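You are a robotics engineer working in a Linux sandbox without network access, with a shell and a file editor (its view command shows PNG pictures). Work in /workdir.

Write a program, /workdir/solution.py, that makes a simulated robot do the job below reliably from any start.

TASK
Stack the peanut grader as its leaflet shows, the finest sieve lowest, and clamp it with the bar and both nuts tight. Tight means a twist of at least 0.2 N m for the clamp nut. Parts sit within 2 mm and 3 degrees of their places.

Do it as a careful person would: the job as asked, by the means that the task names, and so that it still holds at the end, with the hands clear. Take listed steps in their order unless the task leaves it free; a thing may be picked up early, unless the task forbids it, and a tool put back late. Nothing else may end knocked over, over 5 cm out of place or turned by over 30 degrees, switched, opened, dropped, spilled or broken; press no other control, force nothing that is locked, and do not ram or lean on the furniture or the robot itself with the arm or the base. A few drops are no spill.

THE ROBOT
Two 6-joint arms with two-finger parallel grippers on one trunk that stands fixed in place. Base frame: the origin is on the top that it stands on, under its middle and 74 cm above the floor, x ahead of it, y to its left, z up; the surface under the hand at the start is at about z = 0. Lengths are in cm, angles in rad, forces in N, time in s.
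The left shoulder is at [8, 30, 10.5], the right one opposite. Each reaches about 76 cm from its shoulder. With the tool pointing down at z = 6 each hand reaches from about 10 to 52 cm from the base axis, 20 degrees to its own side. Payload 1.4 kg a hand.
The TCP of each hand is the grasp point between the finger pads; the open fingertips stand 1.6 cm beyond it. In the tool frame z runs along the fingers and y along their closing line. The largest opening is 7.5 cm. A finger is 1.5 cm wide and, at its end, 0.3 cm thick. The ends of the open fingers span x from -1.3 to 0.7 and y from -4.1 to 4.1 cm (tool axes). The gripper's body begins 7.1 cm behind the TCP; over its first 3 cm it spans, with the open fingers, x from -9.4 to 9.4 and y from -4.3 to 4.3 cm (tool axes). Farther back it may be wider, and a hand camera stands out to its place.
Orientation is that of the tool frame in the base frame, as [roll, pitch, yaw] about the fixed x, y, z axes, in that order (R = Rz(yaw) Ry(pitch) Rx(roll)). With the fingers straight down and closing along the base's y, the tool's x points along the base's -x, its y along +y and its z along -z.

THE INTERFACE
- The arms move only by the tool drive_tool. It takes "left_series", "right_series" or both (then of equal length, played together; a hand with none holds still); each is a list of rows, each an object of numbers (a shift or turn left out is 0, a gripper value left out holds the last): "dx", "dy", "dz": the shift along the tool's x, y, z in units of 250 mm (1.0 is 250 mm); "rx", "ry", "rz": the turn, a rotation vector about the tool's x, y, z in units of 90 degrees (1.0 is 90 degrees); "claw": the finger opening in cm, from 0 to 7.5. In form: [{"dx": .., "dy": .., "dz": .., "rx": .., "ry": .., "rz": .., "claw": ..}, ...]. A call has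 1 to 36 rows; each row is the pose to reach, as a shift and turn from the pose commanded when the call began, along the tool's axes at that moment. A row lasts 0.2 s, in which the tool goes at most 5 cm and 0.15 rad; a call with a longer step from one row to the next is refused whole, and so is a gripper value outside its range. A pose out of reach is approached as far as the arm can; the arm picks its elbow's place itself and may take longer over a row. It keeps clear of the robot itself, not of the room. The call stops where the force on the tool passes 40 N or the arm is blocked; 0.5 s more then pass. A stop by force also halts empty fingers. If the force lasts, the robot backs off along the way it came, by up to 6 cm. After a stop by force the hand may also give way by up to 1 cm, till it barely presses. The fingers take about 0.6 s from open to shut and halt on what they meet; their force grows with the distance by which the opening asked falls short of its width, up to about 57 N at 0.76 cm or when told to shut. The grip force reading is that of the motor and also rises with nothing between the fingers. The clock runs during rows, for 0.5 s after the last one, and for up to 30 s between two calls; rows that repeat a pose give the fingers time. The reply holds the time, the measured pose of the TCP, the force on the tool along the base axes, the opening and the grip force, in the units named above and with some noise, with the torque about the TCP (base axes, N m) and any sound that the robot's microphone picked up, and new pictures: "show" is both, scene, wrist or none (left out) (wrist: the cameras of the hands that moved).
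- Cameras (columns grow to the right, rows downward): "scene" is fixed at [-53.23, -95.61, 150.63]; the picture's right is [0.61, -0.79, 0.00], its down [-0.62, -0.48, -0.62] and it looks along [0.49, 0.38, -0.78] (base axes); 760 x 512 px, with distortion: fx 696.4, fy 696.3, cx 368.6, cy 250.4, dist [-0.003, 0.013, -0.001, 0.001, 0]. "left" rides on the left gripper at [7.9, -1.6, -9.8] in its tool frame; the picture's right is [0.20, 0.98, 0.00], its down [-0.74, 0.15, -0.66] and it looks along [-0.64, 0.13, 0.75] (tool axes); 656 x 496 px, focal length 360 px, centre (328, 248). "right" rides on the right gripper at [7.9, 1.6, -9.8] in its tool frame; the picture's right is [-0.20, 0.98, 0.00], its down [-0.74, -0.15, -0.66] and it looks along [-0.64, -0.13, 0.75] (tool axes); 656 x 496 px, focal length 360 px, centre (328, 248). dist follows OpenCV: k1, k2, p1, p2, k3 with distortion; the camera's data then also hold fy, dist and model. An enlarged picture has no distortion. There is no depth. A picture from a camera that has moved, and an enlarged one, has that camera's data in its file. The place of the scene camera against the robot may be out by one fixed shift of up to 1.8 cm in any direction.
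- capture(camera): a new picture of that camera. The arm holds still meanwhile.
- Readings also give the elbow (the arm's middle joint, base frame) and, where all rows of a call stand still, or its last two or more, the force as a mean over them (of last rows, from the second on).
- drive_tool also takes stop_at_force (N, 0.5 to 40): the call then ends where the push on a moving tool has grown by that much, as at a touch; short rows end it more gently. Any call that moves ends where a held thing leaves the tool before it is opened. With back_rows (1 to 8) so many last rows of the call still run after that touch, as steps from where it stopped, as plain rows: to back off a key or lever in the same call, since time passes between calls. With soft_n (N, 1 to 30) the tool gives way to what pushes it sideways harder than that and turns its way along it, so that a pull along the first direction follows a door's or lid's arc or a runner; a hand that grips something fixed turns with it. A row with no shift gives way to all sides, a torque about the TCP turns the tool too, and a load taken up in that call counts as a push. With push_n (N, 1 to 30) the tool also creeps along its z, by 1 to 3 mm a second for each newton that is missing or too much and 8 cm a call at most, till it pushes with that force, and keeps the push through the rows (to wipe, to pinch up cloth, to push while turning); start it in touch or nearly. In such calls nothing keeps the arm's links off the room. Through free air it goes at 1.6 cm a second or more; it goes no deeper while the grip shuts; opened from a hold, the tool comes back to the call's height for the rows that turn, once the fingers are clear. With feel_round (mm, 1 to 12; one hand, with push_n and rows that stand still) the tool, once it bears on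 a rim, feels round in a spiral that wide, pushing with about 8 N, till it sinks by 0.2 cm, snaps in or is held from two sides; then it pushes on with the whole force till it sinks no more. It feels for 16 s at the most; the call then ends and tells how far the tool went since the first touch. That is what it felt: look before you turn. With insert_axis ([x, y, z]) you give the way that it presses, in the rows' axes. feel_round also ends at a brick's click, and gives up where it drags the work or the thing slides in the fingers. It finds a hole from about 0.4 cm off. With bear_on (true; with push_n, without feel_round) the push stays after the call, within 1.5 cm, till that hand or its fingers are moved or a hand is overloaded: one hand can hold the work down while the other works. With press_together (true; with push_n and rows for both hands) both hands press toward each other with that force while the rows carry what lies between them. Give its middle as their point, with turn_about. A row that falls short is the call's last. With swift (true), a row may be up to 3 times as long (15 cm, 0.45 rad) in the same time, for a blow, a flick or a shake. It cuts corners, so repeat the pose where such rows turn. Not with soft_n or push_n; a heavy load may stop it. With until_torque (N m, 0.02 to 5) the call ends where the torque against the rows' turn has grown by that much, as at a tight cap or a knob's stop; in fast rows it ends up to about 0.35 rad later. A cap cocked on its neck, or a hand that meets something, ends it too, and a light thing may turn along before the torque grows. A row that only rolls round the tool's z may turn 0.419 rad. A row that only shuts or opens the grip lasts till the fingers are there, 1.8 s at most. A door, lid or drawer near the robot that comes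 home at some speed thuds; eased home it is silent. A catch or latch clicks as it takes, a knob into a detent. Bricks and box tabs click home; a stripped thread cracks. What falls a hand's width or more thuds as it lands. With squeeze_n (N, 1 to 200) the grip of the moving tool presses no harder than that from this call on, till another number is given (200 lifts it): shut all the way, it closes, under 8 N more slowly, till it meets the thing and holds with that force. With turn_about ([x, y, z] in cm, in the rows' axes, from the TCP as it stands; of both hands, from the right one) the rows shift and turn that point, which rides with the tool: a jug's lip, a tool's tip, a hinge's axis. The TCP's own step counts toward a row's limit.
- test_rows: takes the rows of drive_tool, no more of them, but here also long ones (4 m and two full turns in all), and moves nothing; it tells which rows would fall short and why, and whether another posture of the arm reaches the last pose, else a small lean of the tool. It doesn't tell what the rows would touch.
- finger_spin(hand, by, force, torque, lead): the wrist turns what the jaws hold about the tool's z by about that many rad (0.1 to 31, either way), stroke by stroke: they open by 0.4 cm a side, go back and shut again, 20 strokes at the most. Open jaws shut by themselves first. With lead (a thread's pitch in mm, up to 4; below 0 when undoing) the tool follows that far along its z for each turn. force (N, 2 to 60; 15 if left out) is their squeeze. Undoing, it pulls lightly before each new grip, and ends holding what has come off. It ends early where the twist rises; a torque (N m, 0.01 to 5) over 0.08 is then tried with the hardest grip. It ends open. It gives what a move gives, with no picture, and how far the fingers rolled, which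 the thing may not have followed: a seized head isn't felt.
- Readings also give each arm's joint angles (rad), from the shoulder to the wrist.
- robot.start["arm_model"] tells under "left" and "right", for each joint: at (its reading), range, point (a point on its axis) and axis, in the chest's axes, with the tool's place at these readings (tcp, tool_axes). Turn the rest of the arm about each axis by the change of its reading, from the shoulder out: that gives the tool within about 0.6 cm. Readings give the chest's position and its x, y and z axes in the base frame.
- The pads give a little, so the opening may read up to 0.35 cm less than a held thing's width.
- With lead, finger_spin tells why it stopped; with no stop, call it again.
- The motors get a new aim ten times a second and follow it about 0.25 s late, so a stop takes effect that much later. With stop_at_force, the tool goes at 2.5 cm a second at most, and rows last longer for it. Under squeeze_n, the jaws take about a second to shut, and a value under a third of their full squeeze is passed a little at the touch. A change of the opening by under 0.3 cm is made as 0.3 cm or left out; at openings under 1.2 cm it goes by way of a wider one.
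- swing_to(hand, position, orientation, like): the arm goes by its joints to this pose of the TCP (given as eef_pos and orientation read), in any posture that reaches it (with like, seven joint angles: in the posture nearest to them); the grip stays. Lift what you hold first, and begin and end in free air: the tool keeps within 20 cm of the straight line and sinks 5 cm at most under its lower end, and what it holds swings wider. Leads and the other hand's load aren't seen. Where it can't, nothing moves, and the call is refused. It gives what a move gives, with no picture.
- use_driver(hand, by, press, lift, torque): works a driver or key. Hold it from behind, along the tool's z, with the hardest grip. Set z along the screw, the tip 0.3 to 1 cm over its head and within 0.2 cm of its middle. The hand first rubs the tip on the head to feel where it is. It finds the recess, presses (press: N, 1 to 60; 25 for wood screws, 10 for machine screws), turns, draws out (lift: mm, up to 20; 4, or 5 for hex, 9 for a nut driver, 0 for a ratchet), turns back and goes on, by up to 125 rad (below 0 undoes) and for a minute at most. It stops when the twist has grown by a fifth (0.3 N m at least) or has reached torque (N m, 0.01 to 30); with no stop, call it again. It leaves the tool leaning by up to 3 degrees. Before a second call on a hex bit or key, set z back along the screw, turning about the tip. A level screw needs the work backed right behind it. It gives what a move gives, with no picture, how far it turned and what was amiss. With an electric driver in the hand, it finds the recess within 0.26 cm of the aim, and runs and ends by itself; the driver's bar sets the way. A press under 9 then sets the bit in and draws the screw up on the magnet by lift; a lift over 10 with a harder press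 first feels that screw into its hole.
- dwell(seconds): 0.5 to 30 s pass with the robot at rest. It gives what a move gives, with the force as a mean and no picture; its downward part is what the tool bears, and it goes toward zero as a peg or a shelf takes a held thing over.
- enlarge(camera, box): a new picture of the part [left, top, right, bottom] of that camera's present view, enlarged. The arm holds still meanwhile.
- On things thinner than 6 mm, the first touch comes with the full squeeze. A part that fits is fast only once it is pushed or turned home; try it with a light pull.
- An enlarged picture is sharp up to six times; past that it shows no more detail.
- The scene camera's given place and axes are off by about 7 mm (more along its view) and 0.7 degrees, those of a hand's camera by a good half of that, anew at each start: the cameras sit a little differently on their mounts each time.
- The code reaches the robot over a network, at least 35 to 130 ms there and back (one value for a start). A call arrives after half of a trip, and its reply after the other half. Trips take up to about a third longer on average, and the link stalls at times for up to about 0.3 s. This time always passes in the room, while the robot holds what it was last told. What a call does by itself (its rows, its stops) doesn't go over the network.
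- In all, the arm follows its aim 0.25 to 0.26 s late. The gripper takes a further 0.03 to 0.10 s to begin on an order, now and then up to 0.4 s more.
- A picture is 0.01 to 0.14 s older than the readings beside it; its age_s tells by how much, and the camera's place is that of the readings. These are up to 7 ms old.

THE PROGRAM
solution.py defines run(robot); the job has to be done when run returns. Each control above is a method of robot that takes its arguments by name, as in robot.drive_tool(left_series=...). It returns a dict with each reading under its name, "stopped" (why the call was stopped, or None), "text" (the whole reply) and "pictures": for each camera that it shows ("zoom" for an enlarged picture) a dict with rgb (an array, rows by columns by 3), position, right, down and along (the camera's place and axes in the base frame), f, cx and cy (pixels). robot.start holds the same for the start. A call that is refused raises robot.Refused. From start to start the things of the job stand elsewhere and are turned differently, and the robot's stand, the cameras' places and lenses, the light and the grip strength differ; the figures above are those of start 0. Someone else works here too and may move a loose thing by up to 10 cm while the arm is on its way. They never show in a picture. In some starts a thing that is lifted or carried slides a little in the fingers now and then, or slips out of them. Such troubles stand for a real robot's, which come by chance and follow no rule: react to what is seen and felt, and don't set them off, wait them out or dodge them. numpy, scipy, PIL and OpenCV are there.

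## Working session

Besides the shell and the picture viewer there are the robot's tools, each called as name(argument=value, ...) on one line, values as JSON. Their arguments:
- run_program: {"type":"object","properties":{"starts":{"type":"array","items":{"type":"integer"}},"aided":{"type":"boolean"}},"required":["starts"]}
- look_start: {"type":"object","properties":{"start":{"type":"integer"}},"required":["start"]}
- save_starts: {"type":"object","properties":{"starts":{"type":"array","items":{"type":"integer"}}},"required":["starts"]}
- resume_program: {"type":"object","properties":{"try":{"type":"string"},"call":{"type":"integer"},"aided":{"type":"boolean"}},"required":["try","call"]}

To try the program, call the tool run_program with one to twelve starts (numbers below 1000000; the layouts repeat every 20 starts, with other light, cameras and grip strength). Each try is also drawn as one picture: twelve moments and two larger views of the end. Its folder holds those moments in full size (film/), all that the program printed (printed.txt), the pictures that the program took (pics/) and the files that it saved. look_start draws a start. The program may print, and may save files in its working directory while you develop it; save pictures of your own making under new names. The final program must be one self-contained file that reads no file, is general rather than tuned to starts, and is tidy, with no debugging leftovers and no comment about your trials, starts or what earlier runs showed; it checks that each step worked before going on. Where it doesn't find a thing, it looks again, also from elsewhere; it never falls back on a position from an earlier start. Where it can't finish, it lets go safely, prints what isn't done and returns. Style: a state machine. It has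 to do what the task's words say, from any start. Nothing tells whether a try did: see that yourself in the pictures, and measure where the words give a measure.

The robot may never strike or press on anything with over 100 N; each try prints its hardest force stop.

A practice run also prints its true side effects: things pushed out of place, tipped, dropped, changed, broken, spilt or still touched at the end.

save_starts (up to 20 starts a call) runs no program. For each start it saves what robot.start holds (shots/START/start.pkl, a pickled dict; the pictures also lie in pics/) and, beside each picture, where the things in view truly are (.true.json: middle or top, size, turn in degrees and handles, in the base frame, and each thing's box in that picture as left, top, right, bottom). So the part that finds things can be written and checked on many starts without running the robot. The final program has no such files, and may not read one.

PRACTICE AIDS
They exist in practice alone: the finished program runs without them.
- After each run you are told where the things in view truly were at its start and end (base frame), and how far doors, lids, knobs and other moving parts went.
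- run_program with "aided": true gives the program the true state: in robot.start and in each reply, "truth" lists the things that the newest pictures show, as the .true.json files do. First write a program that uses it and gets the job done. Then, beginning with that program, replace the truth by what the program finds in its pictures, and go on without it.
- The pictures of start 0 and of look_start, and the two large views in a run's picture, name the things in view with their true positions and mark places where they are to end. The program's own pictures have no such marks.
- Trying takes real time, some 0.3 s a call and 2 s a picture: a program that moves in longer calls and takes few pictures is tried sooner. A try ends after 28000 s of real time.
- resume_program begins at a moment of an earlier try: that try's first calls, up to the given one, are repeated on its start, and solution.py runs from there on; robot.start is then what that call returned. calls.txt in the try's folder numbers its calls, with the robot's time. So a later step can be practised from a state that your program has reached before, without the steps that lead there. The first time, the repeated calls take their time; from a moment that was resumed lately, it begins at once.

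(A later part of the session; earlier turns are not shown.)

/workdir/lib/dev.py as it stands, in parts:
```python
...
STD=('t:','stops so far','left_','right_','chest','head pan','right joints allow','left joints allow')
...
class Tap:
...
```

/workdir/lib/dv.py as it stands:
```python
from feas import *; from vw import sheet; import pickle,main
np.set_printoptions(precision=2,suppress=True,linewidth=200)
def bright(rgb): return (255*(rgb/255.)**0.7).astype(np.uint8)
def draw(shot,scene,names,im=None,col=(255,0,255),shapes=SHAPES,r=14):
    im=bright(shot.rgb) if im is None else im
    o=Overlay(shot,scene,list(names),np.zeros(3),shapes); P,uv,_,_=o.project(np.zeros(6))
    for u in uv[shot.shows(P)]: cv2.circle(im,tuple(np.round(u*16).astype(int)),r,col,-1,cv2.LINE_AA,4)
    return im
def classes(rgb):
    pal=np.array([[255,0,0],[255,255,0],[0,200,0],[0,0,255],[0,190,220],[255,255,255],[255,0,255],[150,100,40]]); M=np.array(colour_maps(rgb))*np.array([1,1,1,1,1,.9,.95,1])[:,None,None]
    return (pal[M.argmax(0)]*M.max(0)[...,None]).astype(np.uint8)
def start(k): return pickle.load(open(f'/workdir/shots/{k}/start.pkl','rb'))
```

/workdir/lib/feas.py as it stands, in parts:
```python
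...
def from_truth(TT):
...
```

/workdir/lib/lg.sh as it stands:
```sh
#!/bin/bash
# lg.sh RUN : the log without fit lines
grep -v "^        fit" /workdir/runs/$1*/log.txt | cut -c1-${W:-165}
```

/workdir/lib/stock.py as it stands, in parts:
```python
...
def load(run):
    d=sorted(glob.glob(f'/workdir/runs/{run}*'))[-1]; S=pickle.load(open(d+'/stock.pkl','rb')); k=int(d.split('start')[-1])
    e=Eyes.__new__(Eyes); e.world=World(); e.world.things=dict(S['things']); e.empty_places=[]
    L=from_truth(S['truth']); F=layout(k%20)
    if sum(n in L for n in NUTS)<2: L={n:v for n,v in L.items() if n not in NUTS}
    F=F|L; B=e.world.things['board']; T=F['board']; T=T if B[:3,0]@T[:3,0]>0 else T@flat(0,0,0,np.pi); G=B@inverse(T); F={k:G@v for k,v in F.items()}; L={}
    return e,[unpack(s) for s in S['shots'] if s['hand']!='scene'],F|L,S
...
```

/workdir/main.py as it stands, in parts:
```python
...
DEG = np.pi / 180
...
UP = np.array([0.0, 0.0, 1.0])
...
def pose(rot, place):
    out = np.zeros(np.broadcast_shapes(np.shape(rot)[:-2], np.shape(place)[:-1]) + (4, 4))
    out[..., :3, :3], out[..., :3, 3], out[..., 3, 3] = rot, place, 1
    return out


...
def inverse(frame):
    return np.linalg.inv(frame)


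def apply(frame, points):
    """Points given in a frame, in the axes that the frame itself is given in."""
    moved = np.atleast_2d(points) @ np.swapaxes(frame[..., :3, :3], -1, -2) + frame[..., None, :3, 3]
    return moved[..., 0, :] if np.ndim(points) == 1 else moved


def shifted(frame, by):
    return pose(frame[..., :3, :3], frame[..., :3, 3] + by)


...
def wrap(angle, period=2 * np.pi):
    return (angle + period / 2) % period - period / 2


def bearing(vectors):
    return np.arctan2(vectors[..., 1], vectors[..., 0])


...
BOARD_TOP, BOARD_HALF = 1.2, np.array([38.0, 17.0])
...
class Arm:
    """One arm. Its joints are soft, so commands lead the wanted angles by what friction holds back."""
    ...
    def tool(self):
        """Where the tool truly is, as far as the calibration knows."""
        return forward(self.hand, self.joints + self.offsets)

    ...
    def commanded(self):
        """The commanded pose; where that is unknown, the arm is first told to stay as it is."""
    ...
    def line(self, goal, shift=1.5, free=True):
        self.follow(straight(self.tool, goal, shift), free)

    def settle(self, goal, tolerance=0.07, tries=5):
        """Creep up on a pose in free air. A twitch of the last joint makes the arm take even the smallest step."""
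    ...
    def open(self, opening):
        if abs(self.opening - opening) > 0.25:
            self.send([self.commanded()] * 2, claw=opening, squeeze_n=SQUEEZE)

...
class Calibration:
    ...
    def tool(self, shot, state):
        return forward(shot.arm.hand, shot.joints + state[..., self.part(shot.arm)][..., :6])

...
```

```bash
cd /workdir; W=175 lib/lg.sh 033_start0 | sed -n '/^reach bar/,$p' | grep -v settle | head -90
```

```text
reach bar [238] t=477 cpu=51 real=478
    plan bar left lean 40 side -1.0 pick -90 place [-60.65  40.  ] final False goal [36.91 -0.    1.2 ] slant 0
grasp bar [241] t=486 cpu=52 real=483
    shut [245] 2.31
carry bar [247] t=495 cpu=52 real=492
set_down bar [248] t=499 cpu=52 real=496
    relax [249] twist 0.0 F [-0.6, 0.9, 5.3] grip 56.8
release bar [250] t=502 cpu=52 real=502
reach bar [253] t=506 cpu=53 real=505
    plan bar right lean 40 side 1.0 pick 120 place [-41.6  40. ] final False goal [ 36.75 -25.33  19.15] slant 0
grasp bar [258] t=524 cpu=54 real=516
    shut [262] 2.31
carry bar [264] t=533 cpu=54 real=525
    sight [266] [ 0.14 -0.27 -2.03] [ 0.51 -1.   -1.05] load [3.18 0.01 0.34] F [-5.6, -1.7, -6.9] TRUE [-0.29 -0.21 19.95] tilt 0
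align bar [266] t=541 cpu=55 real=533
    sight [267] [ 0.13 -0.26 -2.05] [ 0.57 -1.01 -1.16] load [3.17 0.   0.35] F [-5.2, -1.0, -7.3] TRUE [-0.29 -0.21 19.95] tilt 0
    sight [274] [ 0.13  0.03 -0.42] [ 0.17 -0.49 -0.01] load [3.18 0.01 0.33] F [0.9, 1.0, -0.4] TRUE [ 0.01 -0.2  18.35] tilt 0
    sight [280] [-0.03 -0.04 -0.41] [0.05 0.07 0.01] load [3.19 0.01 0.31] F [-2.1, -1.0, -4.1] TRUE [-0.    0.   18.25] tilt 0
lower bar [280] t=559 cpu=56 real=549
    sight [282] [ 0.09  0.02 -0.04] [ 0.06  0.2  -0.09] load [3.18 0.01 0.3 ] F [4.6, 3.7, 5.4] TRUE [ 0.   -0.1  17.95] tilt 0
    relax [282] twist -0.1 F [4.6, 3.7, 5.4] grip 57.4
release bar [283] t=562 cpu=56 real=558
reach bar [286] t=566 cpu=56 real=561
    plan bar left lean 75 side -1.0 pick -42 place [-92.06  75.  ] final True goal [ 36.87 -25.43  19.2 ] slant 0
grasp bar [289] t=578 cpu=57 real=568
    shut [295] 2.31
  TROUBLE the bar is not in the hand
recover bar [297] t=590 cpu=58 real=579
  TROUBLE the left hand is held back
recover bar [300] t=598 cpu=58 real=589
  TROUBLE the left hand is held back
recover bar [303] t=604 cpu=59 real=598
    relax [306] twist -0.53 F [-1.3, 2.0, 25.5] grip 56.4
find bar [309] t=615 cpu=59 real=608
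reach bar [317] t=642 cpu=61 real=625
    plan bar right lean 40 side -1.0 pick 13 place [-32.06  40.  ] final False goal [ 36.78 -25.4   19.15] slant 0
grasp bar [320] t=657 cpu=62 real=633
    shut [325] 2.31
carry bar [327] t=667 cpu=62 real=643
    sight [329] [ 0.14 -0.31 -1.95] [ 0.02 -1.11  0.  ] load [-1.45  0.    3.8 ] F [-3.8, -2.9, -7.0] TRUE [-0.39 -0.31 19.85] tilt 0
align bar [329] t=673 cpu=63 real=650
    sight [330] [ 0.15 -0.32 -1.98] [ 0.16 -1.15 -0.02] load [-1.44  0.01  3.78] F [-3.5, -2.2, -6.7] TRUE [-0.39 -0.31 19.85] tilt 0
    sight [337] [ 0.02  0.01 -0.35] [ 0.06 -0.04  0.13] load [-1.43  0.    3.78] F [-1.8, -0.5, -5.1] TRUE [ 0.01 -0.2  18.25] tilt 0
lower bar [337] t=683 cpu=64 real=660
    sight [339] [ 0.04  0.05 -0.03] [-0.28  0.84 -0.05] load [-1.46  0.02  3.77] F [2.8, 2.2, 5.5] TRUE [ 0.01 -0.3  17.95] tilt 0
    relax [339] twist -0.08 F [2.8, 2.2, 5.5] grip 57.4
release bar [340] t=687 cpu=64 real=669
reach bar [343] t=691 cpu=64 real=673
    plan bar left lean 75 side -1.0 pick -32 place [-92.15  75.  ] final True goal [ 36.9 -25.5  19.2] slant 0
grasp bar [346] t=703 cpu=65 real=679
    shut [350] 2.35
carry bar [352] t=712 cpu=65 real=687
    sight [354] [-3.41 -0.16 -3.2 ] [ 1.04 -2.06 -1.84] load [-0.04 -0.01  4.4 ] F [-7.4, 9.2, -5.3] TRUE [-0.48  3.28 20.95] tilt 3
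align bar [354] t=716 cpu=66 real=694
    sight [355] [-3.4  -0.15 -3.21] [ 1.06 -2.07 -1.97] load [-0.03 -0.01  4.39] F [-7.6, 8.2, -5.5] TRUE [-0.38  3.29 21.05] tilt 3
    sight [362] [-2.64  0.01 -2.48] [-0.29 -0.25 -0.17] load [-0.03 -0.01  4.37] F [4.2, -4.1, 1.5] TRUE [-0.19  2.49 20.25] tilt 0
    sight [368] [-2.36  1.06 -2.39] [ 2.24 -2.01 -0.02] load [-0.02 -0.13  5.3 ] F [-4.8, 4.6, -3.5] TRUE [-0.19  2.49 20.35] tilt 0
    sight [375] [-2.13  0.07 -2.26] [-0.98 -0.58  0.55] load [-0.06 -0.11  5.35] F [-1.6, 1.9, -4.4] TRUE [-1.05  2.26 20.35] tilt 3
    sight [382] [-2.64  0.16 -2.51] [-0.27  1.64  0.53] load [-0.07 -0.02  5.35] F [6.7, -7.1, 0.8] TRUE [-1.06  2.66 20.55] tilt 3
    sight [388] [-2.61  0.07 -2.58] [-0.21 -0.26 -0.93] load [-0.07 -0.02  5.35] F [0.6, -0.4, -1.0] TRUE [-1.06  2.46 20.65] tilt 3
thread bar [388] t=758 cpu=68 real=735
    sight [396] [-1.21 -0.75 -2.25] [-1.74 -0.33 -2.85] load [ 0.08 -0.07  5.31] F [-0.7, 7.3, -3.7] TRUE [-1.69  1.24 20.35] tilt 4
    sight [404] [ 1.91  0.76 -3.16] [ 0.81 -0.54  3.74] load [0.06 0.02 5.28] F [0.0, -1.2, 1.1] TRUE [-0.24 -1.81 21.15] tilt 0
  TROUBLE the bar is not in the hand
recover bar [412] t=790 cpu=69 real=814
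carry bar [414] t=793 cpu=70 real=820
    sight [416] [-2.74 -0.14 -3.56] [-0.73 -0.22  0.39] load [-0.04  0.04  5.39] F [-6.9, 6.0, -4.3] TRUE [-1.17  2.76 21.55] tilt 3
align bar [416] t=795 cpu=70 real=823
    sight [417] [-2.75 -0.16 -3.62] [-0.9  -0.46  0.21] load [-0.1   0.03  5.47] F [-7.4, 5.3, -4.3] TRUE [-1.17  2.76 21.55] tilt 3
    sight [424] [-2.96  0.13 -2.8 ] [ 0.76  0.28 -0.97] load [-0.1   0.04  5.47] F [-5.0, 6.1, -3.6] TRUE [-1.1   2.86 20.65] tilt 0
    sight [430] [-2.54 -0.23 -2.5 ] [-1.27 -0.27  0.7 ] load [-0.11  0.05  5.47] F [-1.5, 0.5, -2.6] TRUE [-1.16  2.56 20.45] tilt 3
    sight [437] [-2.59  0.38 -2.51] [-0.53 -0.56 -0.66] load [-0.15  0.04  5.52] F [-4.4, 4.4, -2.6] TRUE [-0.96  2.57 20.45] tilt 3
    sight [443] [-2.24 -0.3  -1.99] [-0.67 -1.32  0.26] load [-0.05 -0.    5.41] F [0.8, -2.4, -2.4] TRUE [-1.15  2.26 19.95] tilt 3
    sight [450] [-2.81  0.1  -2.76] [-0.2   1.06  0.32] load [-0.07  0.03  5.43] F [-3.5, 3.5, -2.9] TRUE [-0.87  2.77 20.75] tilt 3
  TROUBLE the bar is not in the hand
recover bar [456] t=845 cpu=73 real=873
carry bar [458] t=848 cpu=73 real=876
    sight [460] [-2.62  0.26 -3.29] [-0.66 -0.54  0.08] load [-0.05 -0.    5.4 ] F [7.9, -8.0, 3.6] TRUE [-0.86  2.67 21.25] tilt 3
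align bar [460] t=851 cpu=74 real=879
    sight [461] [-2.62  0.27 -3.29] [-0.7  -0.58  0.09] load [-0.05 -0.    5.4 ] F [8.0, -7.5, 2.9] TRUE [-0.86  2.67 21.25] tilt 3
    sight [468] [-2.57  0.01 -2.82] [ 0.05 -0.14 -0.02] load [-0.04 -0.01  5.39] F [-3.1, 3.5, -3.9] TRUE [-0.96  2.57 20.75] tilt 3
thread bar [468] t=861 cpu=75 real=890
  TROUBLE the bar is not in the hand
recover bar [476] t=872 cpu=75 real=918
  TROUBLE the left hand is held back
```

View /workdir/runs/033_start0/film.png

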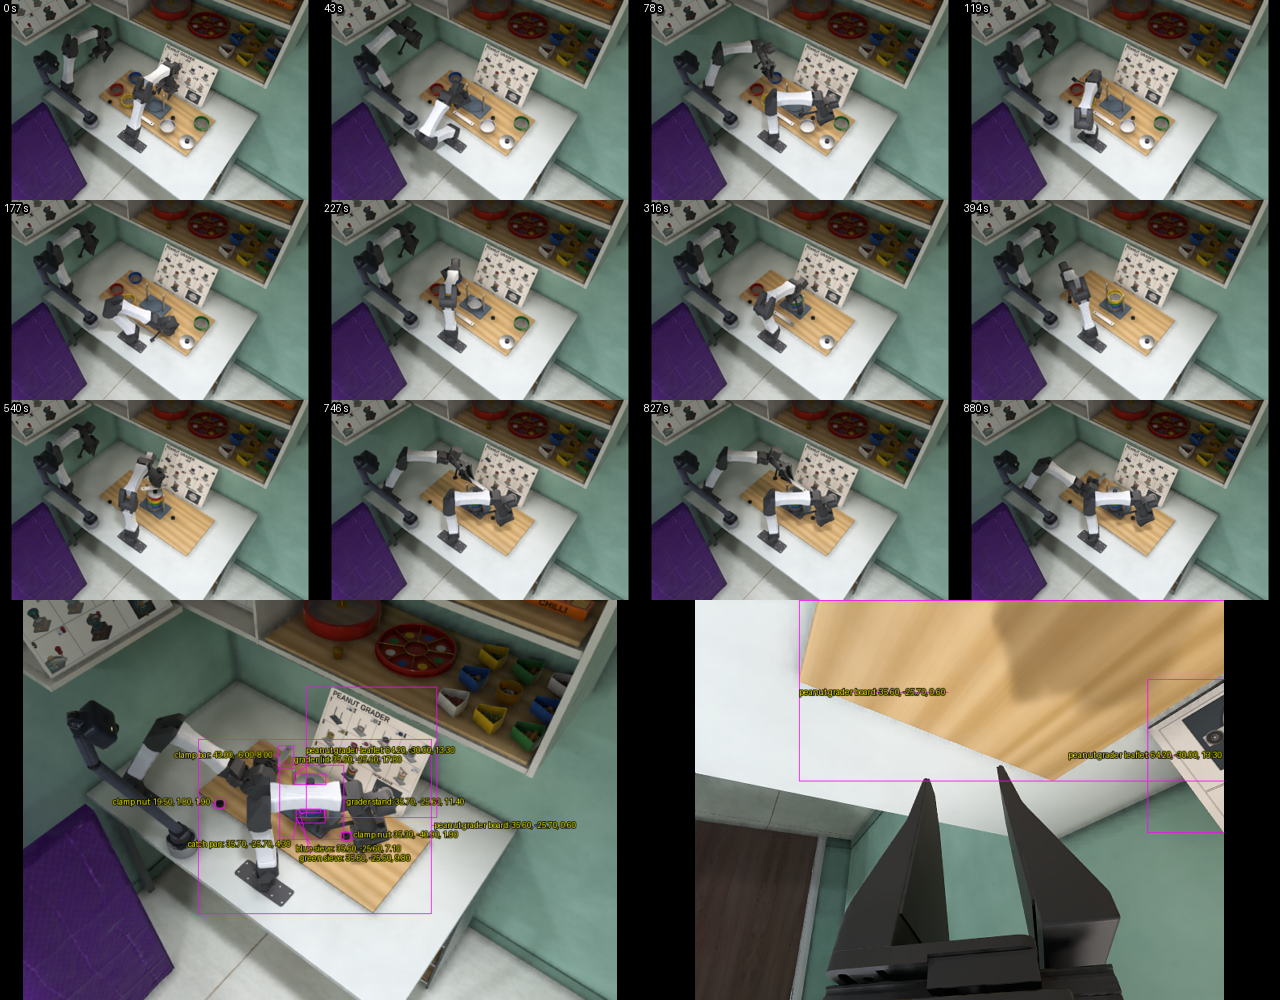

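```bash
cd /workdir; grep -n "fit\|^grasp\|^align\|^thread\|^carry\|TROUBLE" runs/033_start0/log.txt | sed -n '/grasp bar \[289\]/,/TROUBLE/p;/grasp bar \[346\]/,/thread bar/p' | cut -d: -f2- | cut -c1-130 | head -60
```

```text
grasp bar [289] t=578 cpu=57 real=568
        fit 579 s113 bar ev 0.68 cl 1.86 m 0.72 seen 0.98 step [-0.58  0.34  0.07] [-0.03 -1.48 -0.78]
        fit 580 s114 bar ev 0.16 cl 0.95 m 0.76 seen 0.58 step [ 0.07 -0.05 -0.15] [ 0.78 -0.27 -0.13]
        fit 581 s114 bar ev 0.23 cl 1.02 m 0.73 seen 0.61 step [ 0.35 -0.29 -0.09] [ 2.29  1.67 -0.36]
        fit 582 s114 bar ev 0.18 cl 1.00 m 0.62 seen 0.70 step [ 0.4  -0.49 -0.6 ] [-2.   -1.6   1.23]
        fit 583 s114 bar ev 0.19 cl 0.82 m 1.00 seen 0.33 step [ 0.68 -0.53  0.06] [ 3.37  3.08 -0.7 ]
        fit 584 s114 bar ev -0.01 cl 0.47 m 0.68 seen 0.33 step [ 0.12 -0.03 -0.04] [-0.85 -1.83 -0.29]
        fit 585 s114 bar ev 0.64 cl 0.99 m 0.42 seen 0.99 step [ 0.39 -0.53 -2.07] [-12.61 -17.21   1.87]
  TROUBLE the bar is not in the hand
grasp bar [346] t=703 cpu=65 real=679
        fit 643 s131 bar ev 0.78 cl 2.15 m 0.83 seen 1.00 step [-0.24 -0.34  0.08] [ 0.82 -0.89 -1.95]
        fit 644 s132 bar ev 0.22 cl 1.23 m 0.99 seen 0.56 step [-0.02  0.01  0.13] [ 0.94  1.12 -0.39]
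        fit 645 s132 bar ev 0.41 cl 1.23 m 0.76 seen 0.60 step [ 0.21 -0.15  0.13] [ 2.7   2.99 -0.53]
        fit 646 s132 bar ev 0.43 cl 1.25 m 0.76 seen 0.60 step [ 0.28 -0.19  0.17] [ 3.17  2.92 -0.56]
carry bar [352] t=712 cpu=65 real=687
        fit 647 s133 bar ev 0.28 cl 0.96 m 0.65 seen 0.60 step [-0.   -0.01  0.03] [-0.83 -0.04 -0.55]
        fit 648 s133 bar ev 0.33 cl 1.13 m 0.87 seen 0.54 step [0.02 0.1  0.07] [-2.35  0.03 -0.39]
        fit 649 s133 posts+ ev 1.18 cl 1.27 m 0.78 seen 0.52 step [-0.34 -0.09  0.28] [-0.1   0.19 -0.04]
align bar [354] t=716 cpu=66 real=694
        fit 650 s134 bar ev 0.36 cl 1.18 m 0.88 seen 0.56 step [ 0.01  0.01 -0.01] [-0.04  0.03 -0.43]
        fit 651 s134 bar ev 0.31 cl 1.11 m 0.87 seen 0.54 step [ 0.02  0.04 -0.03] [-0.11  0.13 -0.5 ]
        fit 652 s134 posts+ ev 1.22 cl 1.29 m 0.79 seen 0.52 step [-0.17 -0.06  0.17] [-0.11  0.05 -0.15]
        fit 653 s135 bar ev 0.30 cl 1.12 m 0.90 seen 0.53 step [0.02 0.01 0.  ] [ 0.01 -0.02 -0.4 ]
        fit 654 s135 posts+ ev 1.13 cl 1.32 m 0.71 seen 0.60 step [ 0.02 -0.06  0.2 ] [-0.25 -0.23 -0.09]
        fit 655 s136 bar ev 0.26 cl 1.11 m 0.90 seen 0.53 step [ 0.02  0.01 -0.  ] [-0.01  0.03 -0.36]
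        fit 656 s136 bar ev 0.30 cl 1.20 m 0.88 seen 0.58 step [ 0.01 -0.08 -0.14] [-0.76  0.03 -0.38]
        fit 657 s136 bar ev 0.30 cl 1.18 m 0.87 seen 0.58 step [ 0.01 -0.12 -0.14] [-0.8   0.02 -0.42]
        fit 658 s136 bar ev 0.36 cl 1.40 m 0.94 seen 0.63 step [-0.16 -0.87 -0.37] [-2.49  2.07  0.42]
        fit 659 s136 posts+ ev 1.42 cl 1.40 m 0.72 seen 0.61 step [0.11 0.05 0.11] [-0.29 -0.08  0.75]
        fit 660 s137 bar ev 0.41 cl 1.28 m 0.78 seen 0.65 step [-0.01 -0.    0.01] [ 0.02  0.06 -0.23]
        fit 661 s137 bar ev 0.41 cl 1.28 m 0.78 seen 0.65 step [-0.01 -0.04  0.03] [ 0.08  0.09 -0.25]
        fit 662 s137 bar ev 0.40 cl 1.37 m 0.88 seen 0.65 step [-0.1  -0.06  0.03] [0.17 1.67 0.39]
        fit 663 s137 posts+ ev 1.61 cl 1.45 m 0.66 seen 0.66 step [0.38 0.07 0.17] [-0.27 -0.21  1.01]
        fit 664 s137 posts+ ev 1.54 cl 1.43 m 0.66 seen 0.64 step [0.36 0.11 0.17] [-0.53 -0.09  1.02]
        fit 665 s138 bar ev 0.50 cl 1.42 m 0.89 seen 0.65 step [-0.   -0.    0.01] [ 0.04  0.04 -0.22]
        fit 666 s138 posts+ ev 1.45 cl 1.35 m 0.63 seen 0.64 step [0.22 0.05 0.19] [-0.26 -0.13  0.68]
        fit 667 s138 posts+ ev 1.46 cl 1.37 m 0.65 seen 0.64 step [0.2  0.07 0.18] [-0.43 -0.05  0.69]
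        fit 668 s139 bar ev 0.47 cl 1.36 m 0.85 seen 0.65 step [-0.01 -0.   -0.  ] [-0.01  0.   -0.18]
        fit 669 s139 bar ev 0.47 cl 1.36 m 0.85 seen 0.65 step [-0.01 -0.04  0.02] [ 0.05 -0.04 -0.18]
        fit 670 s139 posts+ ev 1.49 cl 1.40 m 0.65 seen 0.65 step [ 0.1  -0.01  0.17] [-0.29 -0.14 -0.43]
        fit 671 s139 posts+ ev 1.47 cl 1.38 m 0.65 seen 0.65 step [0.1  0.   0.17] [-0.32 -0.16 -0.56]
thread bar [388] t=758 cpu=68 real=735
```

```bash
cd /workdir; python lib/vf.py 033_start0 579 581 644 654 658 667
```

```text
(no output)
```

View /workdir/view/a.png

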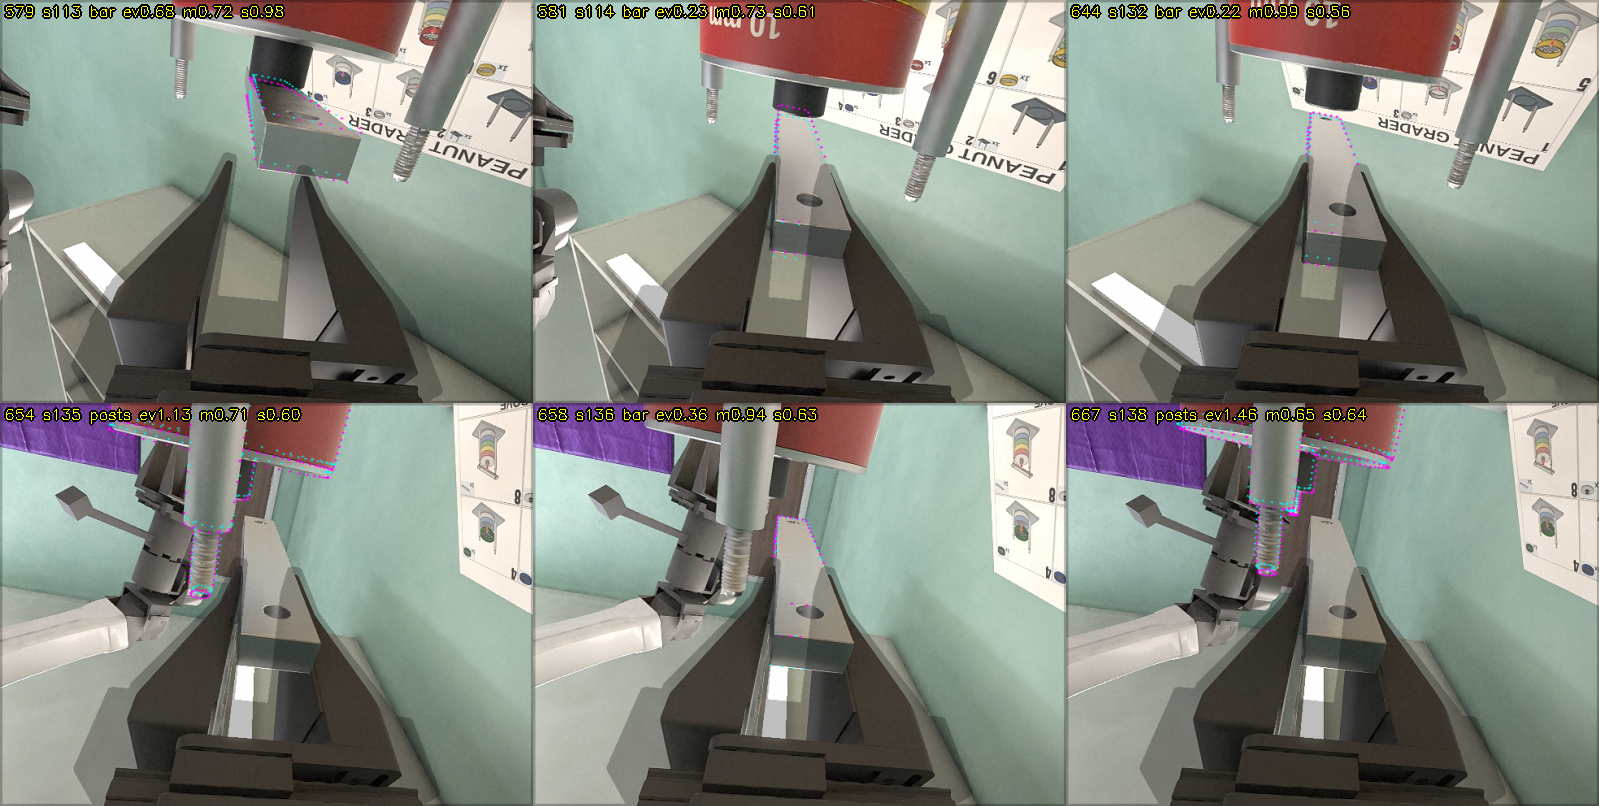

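```bash
cd /workdir; for s in 2 3 5 7; do echo "== $s"; W=150 lib/lg.sh 033_start$s | sed -n '/^reach bar/,$p' | grep "plan bar\|TROUBLE" | uniq | head -14; done; W=175 lib/lg.sh 033_start5 | sed -n '/^reach bar/,$p' | grep -v settle | sed -n '1,60p' | sed 's/load \[[^]]*\]//'
```

```text
== 2
    plan bar right lean 40 side 0.0 pick 115 place [-17.59  40.  ] final False goal [ 37.89 -13.54  19.15] slant 0
    plan bar left lean 60 side -1.0 pick -18 place [-87.82  60.  ] final True goal [ 37.98 -13.48  19.2 ] slant 0
  TROUBLE the bar is not in the hand
    plan bar right lean 40 side -1.0 pick 13 place [ 2.52 40.  ] final False goal [28.41  6.38  1.2 ] slant 0
  TROUBLE the right hand was stopped (stopped in row 5 (right hand): the held thing left the tool; the commanded pose is now the measured one)
    plan bar right lean 45 side 1.0 pick 7 place [-27.25  45.  ] final False goal [ 37.85 -13.39  19.15] slant 0
    plan bar left lean 60 side -1.0 pick -29 place [-88.34  60.  ] final True goal [ 38.01 -13.27  19.2 ] slant 0
  TROUBLE the left hand is held back
  TROUBLE the left hand was stopped (stopped in row 3 (left hand): the arm was blocked; the commanded pose is now the measured one)
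    plan bar right lean 40 side -1.0 pick 18 place [-9.14 40.  ] final False goal [ 37.27 -13.59  19.15] slant 0
    plan bar left lean 60 side -1.0 pick -10 place [-90.29  60.  ] final True goal [ 37.6  -13.26  19.2 ] slant 0
  TROUBLE the bar is not in the hand
== 3
    plan bar right lean 30 side 1.0 pick -103 place [13.91 30.  ] final False goal [ 41.16 -15.18  19.15] slant 0
    plan bar right lean 40 side 0.0 pick 14 place [-6.11 40.  ] final False goal [ 41.17 -15.21  19.15] slant 0
    plan bar right lean 50 side 1.0 pick -6 place [83.72 50.  ] final False goal [ 41.24 -15.22  19.15] slant 0
    plan bar right lean 50 side 1.0 pick 84 place [-5.44 50.  ] final False goal [ 41.26 -15.27  19.15] slant 0
    plan bar right lean 40 side 0.0 pick -6 place [24.14 40.  ] final False goal [ 41.19 -15.25  19.15] slant 0
    plan bar right lean 40 side 0.0 pick 23 place [-6.19 40.  ] final False goal [ 41.23 -15.27  19.15] slant 0
    plan bar right lean 40 side -1.0 pick -6 place [23.71 40.  ] final False goal [ 41.26 -15.27  19.15] slant 0
    plan bar right lean 40 side 0.0 pick 24 place [-6.21 40.  ] final False goal [ 41.25 -15.29  19.15] slant 0
    plan bar left lean 70 side -1.0 pick -6 place [-46.49  70.  ] final True goal [ 41.37 -15.41  19.2 ] slant 0
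  TROUBLE the bar is not in the hand
    plan bar right lean 40 side 0.0 pick 15 place [-6.49 40.  ] final False goal [ 41.3  -15.29  19.15] slant 0
    plan bar right lean 40 side -1.0 pick -6 place [23.68 40.  ] final False goal [ 41.3  -15.33  19.15] slant 0
    plan bar right lean 40 side 0.0 pick 24 place [-6.26 40.  ] final False goal [ 41.26 -15.33  19.15] slant 0
    plan bar right lean 40 side -1.0 pick -7 place [23.6 40. ] final False goal [ 41.28 -15.34  19.15] slant 0
== 5
    plan bar right lean 45 side -1.0 pick 43 place [ 8.72 45.  ] final False goal [41.32  2.46 19.15] slant 0
    plan bar left lean 50 side -1.0 pick 9 place [-81.  50.] final True goal [41.34  2.5  19.2 ] slant 0
  TROUBLE the left hand is held back
  TROUBLE the bar gave too much trouble
    plan bar left lean 45 side -1.0 pick -129 place [-78.38  45.  ] final True goal [41.73  2.52 19.2 ] slant 0
  TROUBLE the left hand is held back
    plan bar right lean 40 side 1.0 pick 51 place [ 2.68 40.  ] final False goal [20.78 -7.17  1.2 ] slant 0
    plan bar left lean 30 side 0.0 pick 3 place [-57.32  30.  ] final False goal [20.55 -2.18  1.2 ] slant 0
    plan bar left lean 45 side -1.0 pick -57 place [-78.38  45.  ] final True goal [41.73  2.52 19.2 ] slant 0
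  TROUBLE the bar gave too much trouble
  TROUBLE the left hand does not reach that far
== 7
    plan bar right lean 45 side 0.0 pick 44 place [16.16 45.  ] final False goal [42.67 -0.37 19.15] slant 0
    plan bar right lean 55 side -1.0 pick 17 place [85.82 55.  ] final True goal [42.74 -0.49 19.2 ] slant 0
  TROUBLE the stand is out of sight
    plan bar left lean 40 side -1.0 pick -64 place [-33.71  40.  ] final False goal [21.97 -0.69  1.2 ] slant 0
    plan bar left lean 45 side 0.0 pick -34 place [-13.39  45.  ] final False goal [42.67 -0.52 19.15] slant 0
    plan bar right lean 60 side -1.0 pick -15 place [85.43 60.  ] final True goal [42.78 -0.4  19.2 ] slant 0
  TROUBLE the bar is not in the hand
    plan bar right lean 40 side 1.0 pick 47 place [26.29 40.  ] final False goal [22.3  4.3  1.2] slant 0
    plan bar left lean 45 side 0.0 pick 26 place [-13.57  45.  ] final False goal [42.7  -0.47 19.15] slant 0
    plan bar right lean 60 side -1.0 pick -15 place [85.2 60. ] final True goal [42.76 -0.38 19.2 ] slant 0
  TROUBLE the right hand is held back
reach bar [270] t=520 cpu=51 real=544
    plan bar right lean 45 side -1.0 pick 43 place [ 8.72 45.  ] final False goal [41.32  2.46 19.15] slant 0
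grasp bar [273] t=530 cpu=52 real=550
    shut [277] 2.32
carry bar [279] t=538 cpu=52 real=559
    sight [281] [ 0.5  -0.12 -2.18] [ 0.36 -0.8   0.03]  F [-4.9, -6.7, -7.3] TRUE [-0.03 -0.81 20.05] tilt 0
align bar [281] t=544 cpu=53 real=565
    sight [282] [ 0.64 -0.11 -2.2 ] [ 0.3  -0.9  -0.28]  F [-4.7, -5.8, -7.5] TRUE [-0.03 -0.81 20.05] tilt 0
    sight [289] [ 0.19  0.1  -0.35] [ 0.2  -0.09  0.26]  F [-2.0, -0.1, -0.3] TRUE [ 0.23 -0.44 18.25] tilt 0
    sight [295] [ 0.04  0.07 -0.41] [ 0.17 -0.01  0.03]  F [-4.7, -7.0, -7.1] TRUE [ 0.27 -0.24 18.25] tilt 0
lower bar [295] t=561 cpu=54 real=587
    sight [297] [ 0.02 -0.01 -0.06] [-1.09  0.15 -0.17]  F [3.6, 6.3, 5.6] TRUE [ 0.27 -0.24 17.95] tilt 0
    relax [297] twist -0.06 F [3.6, 6.3, 5.6] grip 50.5
release bar [298] t=565 cpu=55 real=596
reach bar [301] t=568 cpu=55 real=599
    plan bar left lean 50 side -1.0 pick 9 place [-81.  50.] final True goal [41.34  2.5  19.2 ] slant 0
grasp bar [305] t=583 cpu=55 real=606
    shut [311] 2.33
carry bar [313] t=593 cpu=56 real=615
    sight [315] [-2.15 -0.78 -4.03] [ 0.96 -0.66 -0.48]  F [-8.6, 0.2, -8.6] TRUE [-0.45  2.3  21.85] tilt 0
align bar [315] t=599 cpu=56 real=621
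    sight [316] [-2.15 -0.78 -4.05] [ 1.08 -0.78 -0.42]  F [-7.7, 0.3, -7.2] TRUE [-0.45  2.3  21.85] tilt 0
    sight [323] [-2.64 -0.6  -2.55] [-0.45 -0.26 -0.28]  F [2.7, 0.1, 0.8] TRUE [-0.17  2.76 20.45] tilt 0
    sight [329] [-2.44 -0.54 -2.67] [ 0.04 -0.59  0.03]  F [-4.0, 0.8, -6.7] TRUE [-0.1   2.55 20.45] tilt 0
    sight [335] [-2.64 -0.32 -2.58] [-0.16  0.13  0.13]  F [-0.7, 0.7, -2.6] TRUE [ 0.13  2.71 20.45] tilt 0
thread bar [335] t=623 cpu=58 real=644
    sight [343] [ 1.48  0.33 -2.38] [-0.03 -2.72  0.84]  F [-0.7, 0.1, 2.4] TRUE [ 0.05 -1.43 20.25] tilt 3
    sight [351] [ 1.21  0.34 -2.4 ] [-0.44  0.74  0.7 ]  F [-6.3, 0.7, -1.5] TRUE [ 0.06 -0.92 20.35] tilt 0
    sight [354] [-1.15 -0.42 -2.89] [-0.38 -1.17 -0.88]  F [4.1, -1.4, 3.3] TRUE [-0.14  1.03 20.75] tilt 0
    sight [356] [-0.8  -0.08 -2.49] [ 0.6   1.48 -0.61]  F [7.1, 0.3, 5.8] TRUE [ 0.11  0.69 20.35] tilt 0
align bar [357] t=652 cpu=59 real=711
    sight [358] [-0.68 -0.06 -3.5 ] [ 0.55  1.46 -0.59]  F [-7.5, 1.3, -6.4] TRUE [-0.02  0.51 21.35] tilt 0
    sight [365] [-2.2  -0.24 -2.49] [-0.24 -1.1   0.34]  F [7.3, -1.7, 1.4] TRUE [ 0.13  2.11 20.35] tilt 0
    sight [372] [-2.78 -0.52 -2.54] [-0.54  0.21 -0.53]  F [4.2, -1.4, 0.6] TRUE [-0.09  2.65 20.35] tilt 0
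    sight [378] [-2.65 -0.54 -1.98] [-0.88 -1.04 -0.71]  F [3.5, 0.6, -1.0] TRUE [-0.1   2.55 19.85] tilt 0
    sight [385] [-2.51 -0.36 -2.96] [-0.01  0.36  0.04]  F [0.4, 0.4, -2.0] TRUE [-0.02  2.43 20.75] tilt 0
thread bar [385] t=686 cpu=61 real=743
    sight [393] [ 0.01  0.03 -2.73] [-0.33 -0.06 -0.57]  F [-5.0, 0.0, -3.9] TRUE [ 0.08 -0.11 20.55] tilt 0
    sight [395] [-0.04  0.21 -2.52] [1.22 1.05 0.61]  F [3.7, -1.9, 3.8] TRUE [ 0.18 -0.13 20.35] tilt 0
align bar [396] t=701 cpu=62 real=768
    sight [397] [ 0.1   0.16 -3.08] [1.   0.3  0.46]  F [-7.5, 2.1, -7.0] TRUE [ 0.17 -0.23 20.95] tilt 0
    sight [404] [-2.62 -0.41 -2.62] [-0.04 -0.73 -0.11]  F [2.9, -0.2, 0.3] TRUE [-0.1   2.55 20.45] tilt 0
thread bar [404] t=711 cpu=63 real=778
    sight [412] [-1.35 -0.56 -2.38] [-0.77  0.02 -1.67]  F [5.7, 1.0, -7.2] TRUE [-0.44  1.08 20.25] tilt 0
    sight [420] [ 0.59  0.47 -2.73] [-0.12  1.1   0.03]  F [6.7, -2.0, 3.1] TRUE [ 0.38 -0.77 20.65] tilt 0
    sight [428] [ 0.07  0.04 -2.5 ] [-0.02 -0.21 -0.01]  F [5.7, -0.9, 0.7] TRUE [ 0.07 -0.21 20.35] tilt 0
    sight [430] [ 0.03  0.13 -2.35] [0.84 1.64 0.63]  F [7.6, -1.1, 4.2] TRUE [ 0.08 -0.11 20.15] tilt 0
align bar [431] t=746 cpu=64 real=850
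    sight [432] [-0.03  0.22 -3.56] [0.81 1.1  0.07]  F [-7.3, 1.3, -6.5] TRUE [ 0.07 -0.21 21.45] tilt 0
    sight [439] [-2.44 -0.42 -2.43] [-0.32 -0.76  0.71]  F [6.8, -1.1, 3.1] TRUE [-0.13  2.35 20.25] tilt 0
    sight [444] [-2.67 -0.4  -2.83] [ 0.04  0.01 -0.2 ]  F [5.8, -0.3, 2.1] TRUE [-0.1   2.55 20.65] tilt 0
thread bar [444] t=761 cpu=65 real=867
    sight [452] [ 0.08  0.14 -3.  ] [ 0.05  0.6  -0.18]  F [-3.9, 1.8, -4.7] TRUE [ 0.07 -0.21 20.85] tilt 0
    sight [459] [-0.05 -0.03 -2.72] [-0.02 -0.14 -0.09]  F [3.6, -1.0, 2.6] TRUE [-0.02 -0.1  20.55] tilt 0
    sight [461] [ 0.05 -0.02 -2.4 ] [0.57 0.73 0.21]  F [7.5, -1.1, 4.8] TRUE [-0.03 -0.2  20.25] tilt 0
align bar [462] t=784 cpu=66 real=903
    sight [463] [ 0.14 -0.02 -3.4 ] [ 0.53  0.51 -0.01]  F [-6.9, 1.4, -7.4] TRUE [-0.15 -0.28 21.25] tilt 0
    sight [470] [-2.46 -0.38 -2.23] [-0.32 -1.16  0.28]  F [9.3, -2.2, 3.1] TRUE [-0.04  2.33 20.05] tilt 0
    sight [477] [-2.55 -0.31 -2.96] [0.3  0.09 0.04]  F [-6.8, 1.1, -6.5] TRUE [-0.02  2.43 20.75] tilt 0
thread bar [477] t=803 cpu=68 real=921
```

```bash
cd /workdir; cat lib/mv.py; W=175 lib/lg.sh 033_start5 | sed -n '/^align bar .315/,/^align bar .357/p' | grep settle;  python - <<'EOF'
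import pickle,numpy as np
np.set_printoptions(precision=3,suppress=True,linewidth=200)
M=pickle.load(open('/workdir/runs/033_start5/moves.pkl','rb'))
for n,h,q0,c,q1,aim in M:
    if 335<=n<=351 and aim is not None: print(n,'q',q1,'cmd-q',(c[-1]-q1)*1000//1,'aim-q',(aim-q1)*1000//1)
EOF
```

```text
import sys; sys.path.insert(0,'/workdir/lib')
from dv import *
M=pickle.load(open(f'/workdir/runs/{sys.argv[1]}/moves.pkl','rb'))
for n,h,q0,c,q1,aim in M:
    if int(sys.argv[2])<=n<=int(sys.argv[3]):
        print(n,h,'from',forward(h,q0)[:3,3],'cmd',forward(h,c[-1])[:3,3],'got',forward(h,q1)[:3,3],'dq',(c[-1]-q1).round(3)*100, len(c))
        settle 5 calls [ 0.2  -0.3   0.43] -> [ 0.06 -0.04  0.1 ] [-0.26 -0.18 -0.1 ]
        settle 5 calls [-0.06 -0.18  0.17] -> [ 0.11 -0.06  0.04] [-0.13 -0.46 -0.04]
        settle 5 calls [ 0.11 -0.13  0.08] -> [-0.07  0.05  0.17] [-0.12  0.07  0.09]
        settle 6 calls [-1.5  -0.35  0.55] -> [ 1.02 -0.01  0.37] [-0.06 -2.45  0.82]
        settle 6 calls [1.31 0.32 0.33] -> [0.34 0.14 0.07] [ 0.19 -0.66  0.6 ]
        settle 1 calls [0.09 0.09 0.09] -> [ 0.04 -0.02  0.02] [-0.34 -0.18 -0.02]
337 q [ 0.374  0.241  1.273  1.01   0.864 -0.805] cmd-q [ 20. -45.   0.  56. -52.  43.] aim-q [  6.  -6. -17.  52. -39.  12.]
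338 q [ 0.385  0.23   1.262  1.05   0.844 -0.768] cmd-q [ 14. -38. -21.  56. -60.  15.] aim-q [ -5.   6.  -6.  12. -18. -25.]
339 q [ 0.385  0.235  1.261  1.115  0.803 -0.784] cmd-q [ -8.  11. -24.   1. -33. -13.] aim-q [ -6.   1.  -5. -52.  23.  -9.]
340 q [ 0.383  0.237  1.253  1.117  0.807 -0.79 ] cmd-q [-10.   4. -19. -61.  20. -13.] aim-q [ -4.  -1.   3. -54.  19.  -3.]
341 q [ 0.383  0.235  1.256  1.113  0.809 -0.79 ] cmd-q [-12.   4.  10. -97.  33. -14.] aim-q [ -3.   1.   0. -50.  17.  -2.]
342 q [ 0.383  0.234  1.266  1.097  0.807 -0.795] cmd-q [ -14.    3.   -4. -119.   48.  -11.] aim-q [ -3.   1. -10. -35.  19.   2.]
345 q [ 0.382  0.242  1.254  1.108  0.809 -0.809] cmd-q [ -28.   10.  -33. -100.   41.   12.] aim-q [-13.   0.  -5. -40.  15.   2.]
346 q [ 0.38   0.245  1.242  1.116  0.808 -0.811] cmd-q [ -35.    2.  -25. -137.   53.   16.] aim-q [-11.  -3.   7. -47.  16.   4.]
347 q [ 0.375  0.242  1.252  1.106  0.799 -0.809] cmd-q [ -38.  -17.    6. -162.   74.   17.] aim-q [ -6.   0.  -3. -37.  24.   2.]
348 q [ 0.374  0.242  1.252  1.103  0.802 -0.807] cmd-q [ -41.  -10.  -22. -187.   89.   18.] aim-q [ -5.   0.  -4. -34.  21.   0.]
349 q [ 0.37   0.243  1.253  1.087  0.805 -0.808] cmd-q [ -41.   -7.  -25. -196.  103.   11.] aim-q [ -1.  -1.  -4. -18.  18.   1.]
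350 q [ 0.372  0.244  1.249  1.079  0.813 -0.81 ] cmd-q [ -27.   -5.  -24. -202.  109.   14.] aim-q [ -3.  -2.  -1. -11.  10.   3.]
```

```bash
cd /workdir; cat > solution.py <<'EOF'
import sys; sys.path.insert(0,'/workdir/lib')
from dev import *
def run(robot):
    tap=Tap(robot); tap.start=dict(robot.start,pictures=pickle.load(open('/workdir/runs/033_start5/snap59.pkl','rb'))['pictures'] if 0 else pickle.load(open('/workdir/shots/5/start.pkl','rb'))['pictures'])
    arm=Arm(tap,'left')
    def state(tag):
        tap.capture(camera='scene'); L=from_truth(tap.truth); S=L['stand']; B=L['bar']
        print(tag,'bar',apply(inverse(S),B[:3,3])+[0,0,.05],'yaw %.0f'%(wrap(bearing(B[:3,0])-bearing(S[:3,0]),np.pi)/DEG),[t['tilt'] for t in tap.truth if t['name'] in('clamp bar','grader stand')],'stand',S[:2,3],'%.0f'%(bearing(S[:3,0])/DEG),'F',arm.reply['left_wrist_force'],'t',tap.t); return S,B
    S,B=state('start'); rot=arm.tool[:3,:3]
    for dx,dy in [(0,-.15),(.25,0),(0,.3),(-.25,-.2),(.2,.3),(0,0)]:
        arm.line(shifted(arm.tool,(BOARD_TOP+21.2-B[2,3])*UP),0.4,free=False); S,B=state(' up')
        for k in range(2):
            goal=pose(rot,arm.tool[:3,3]+apply(S,np.array([dx,dy,20.9]))-B[:3,3]); arm.settle(goal,0.05,5); S,B=state('  set')
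        axis=(arm.commanded()[:3,:3].T@-UP).tolist()
        r=tap.drive_tool(left_series=[{}]*3,push_n=10,feel_round=5,insert_axis=axis); arm.reply=r; arm.command=None
        print([l for l in r['text'].split('\n') if not l.startswith(STD)],r['stopped'])
        S,B=state(f'felt {dx} {dy}')
EOF
ls runs/033_start5/snap*|head -2; ls shots | tr '\n' ' '
```

```text
runs/033_start5/snap122.pkl
runs/033_start5/snap164.pkl
0 1 10 11 12 13 14 15 16 17 18 19 2 3 4 5 6 7 8 9 
```

resume_program(try="runs/033_start5", call=393, aided=true)

```text
start 5: the program ran to its end; ended at 868 s after 102 calls; force stops 0; side effects: grader bar is still touched; picture: runs/034_start5/film.png
truly, at the start (base frame, cm): grader stand middle [42.2, 2.8, 11.4], turned -81.0 degrees; catch pan middle [22.9, -20.3, 2.9], turned 19.0 degrees; blue sieve middle [40.7, 30.0, 2.9], turned 161.0 degrees; green sieve middle [46.6, -31.8, 2.9], turned 175.0 degrees; yellow sieve middle [21.3, 18.4, 2.9], turned 89.0 degrees; red sieve middle [24.9, 31.9, 2.9], turned -100.0 degrees; grader lid middle [30.5, -38.0, 2.6], turned 29.0 degrees; clamp bar middle [21.7, -5.9, 1.8], turned -137.0 degrees; clamp nut middle [46.3, 15.9, 1.9], turned -179.0 degrees; clamp nut middle [37.9, -21.9, 1.9], turned 152.0 degrees; peanut grader board middle [33.4, -1.7, 0.6], turned -86.0 degrees; peanut grader leaflet middle [64.2, 0.0, 13.3], turned -90.0 degrees
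truly, at the end (base frame, cm): grader stand middle [42.2, 2.7, 11.4], turned -81.0 degrees; catch pan middle [42.2, 2.8, 4.3], turned 61.0 degrees; blue sieve middle [42.1, 2.8, 7.1], turned 79.0 degrees; green sieve middle [42.1, 2.7, 9.8], turned -106.0 degrees; yellow sieve middle [42.1, 2.6, 12.6], turned 5.0 degrees; red sieve middle [42.0, 2.6, 15.3], turned 169.0 degrees; grader lid middle [42.0, 2.7, 17.8], turned 95.0 degrees; clamp bar middle [42.8, 1.5, 22.2], turned 96.0 degrees; clamp nut middle [37.9, -21.9, 1.9], turned 152.0 degrees; peanut grader board middle [33.4, -1.7, 0.6], turned -87.0 degrees; peanut grader leaflet middle [64.2, 0.0, 13.3], turned -90.0 degrees
 stopped in row 3 (left hand): it sank and bears again, or is held from two sides; the commanded pose is now the measured one
felt 0.25 0 bar [ 0.11  0.08 18.  ] yaw 0 [0, 2] stand [42.2  2.8] -81 F [0.1, 0.4, 0.6] t 750.8
 up bar [-0.02 -0.1  20.3 ] yaw 0 [0, 2] stand [42.2  2.8] -81 F [-7.3, 0.6, -5.9] t 754.2
  set bar [-0.02  0.1  20.4 ] yaw 0 [0, 3] stand [42.2  2.8] -81 F [1.6, -2.2, -3.1] t 760.1
  set bar [ 0.02  0.3  20.7 ] yaw 0 [0, 3] stand [42.2  2.8] -81 F [4.4, -1.8, 3.6] t 766.0
['the left tool went since the first touch: [-0.04, 0.01, -0.05]'] None
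felt 0 0.3 bar [ 0.1  -0.02 18.  ] yaw 0 [0, 2] stand [42.2  2.8] -81 F [4.1, -2.7, 10.8] t 786.2
 up bar [-0.  0. 20.] yaw 0 [0, 1] stand [42.2  2.8] -81 F [-7.1, -0.5, -6.9] t 789.7
  set bar [-0.37 -0.05 21.1 ] yaw 0 [0, 6] stand [42.2  2.8] -81 F [-4.7, 1.8, -2.8] t 796.0
  set bar [-0.39 -0.15 21.1 ] yaw 1 [0, 6] stand [42.2  2.8] -81 F [-4.0, 1.3, -3.7] t 801.9
['the left tool went since the first touch: [0.2, -0.29, -2.31]', 'stopped in row 3 (left hand): it sank and bears again, or is held from two sides; the commanded pose is now the measured one'] stopped in row 3 (left hand): it sank and bears again, or is held from two sides; the commanded pose is now the measured one
felt -0.25 -0.2 bar [ 0.1  -0.02 18.  ] yaw 0 [0, 0] stand [42.2  2.8] -81 F [1.1, -0.3, 1.1] t 810.7
 up bar [-0.13 -0.18 20.4 ] yaw 0 [0, 2] stand [42.2  2.8] -81 F [-6.6, 1.7, -6.6] t 814.2
  set bar [ 0.24  0.27 20.8 ] yaw 0 [0, 1] stand [42.2  2.8] -81 F [1.3, -1.0, -3.3] t 820.1
  set bar [ 0.08 -0.11 20.5 ] yaw 0 [0, 1] stand [42.2  2.8] -81 F [3.9, -1.5, 0.6] t 826.0
['the left tool went since the first touch: [0.24, 0.04, -2.36]', 'stopped in row 3 (left hand): it sank and bears again, or is held from two sides; the commanded pose is now the measured one'] stopped in row 3 (left hand): it sank and bears again, or is held from two sides; the commanded pose is now the measured one
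felt 0.2 0.3 bar [-0.1   0.02 18.  ] yaw 0 [0, 0] stand [42.2  2.7] -81 F [0.4, 0.7, 1.1] t 834.3
 up bar [-0.24 -0.27 20.5 ] yaw 0 [0, 1] stand [42.2  2.7] -81 F [-7.1, 0.9, -6.6] t 837.7
  set bar [-0.11 -0.08 20.6 ] yaw 0 [0, 2] stand [42.2  2.7] -81 F [-5.7, 1.1, -5.7] t 843.6
  set bar [-0.08  0.11 20.8 ] yaw 1 [0, 2] stand [42.2  2.7] -81 F [-0.9, 1.1, -2.1] t 849.5
['the left tool went since the first touch: [0.03, -0.48, 0.02]'] None
felt 0 0 bar [ 1.2   0.41 20.41] yaw -3 [0, 8] stand [42.2  2.7] -81 F [5.2, -3.3, 10.9] t 867.8
```

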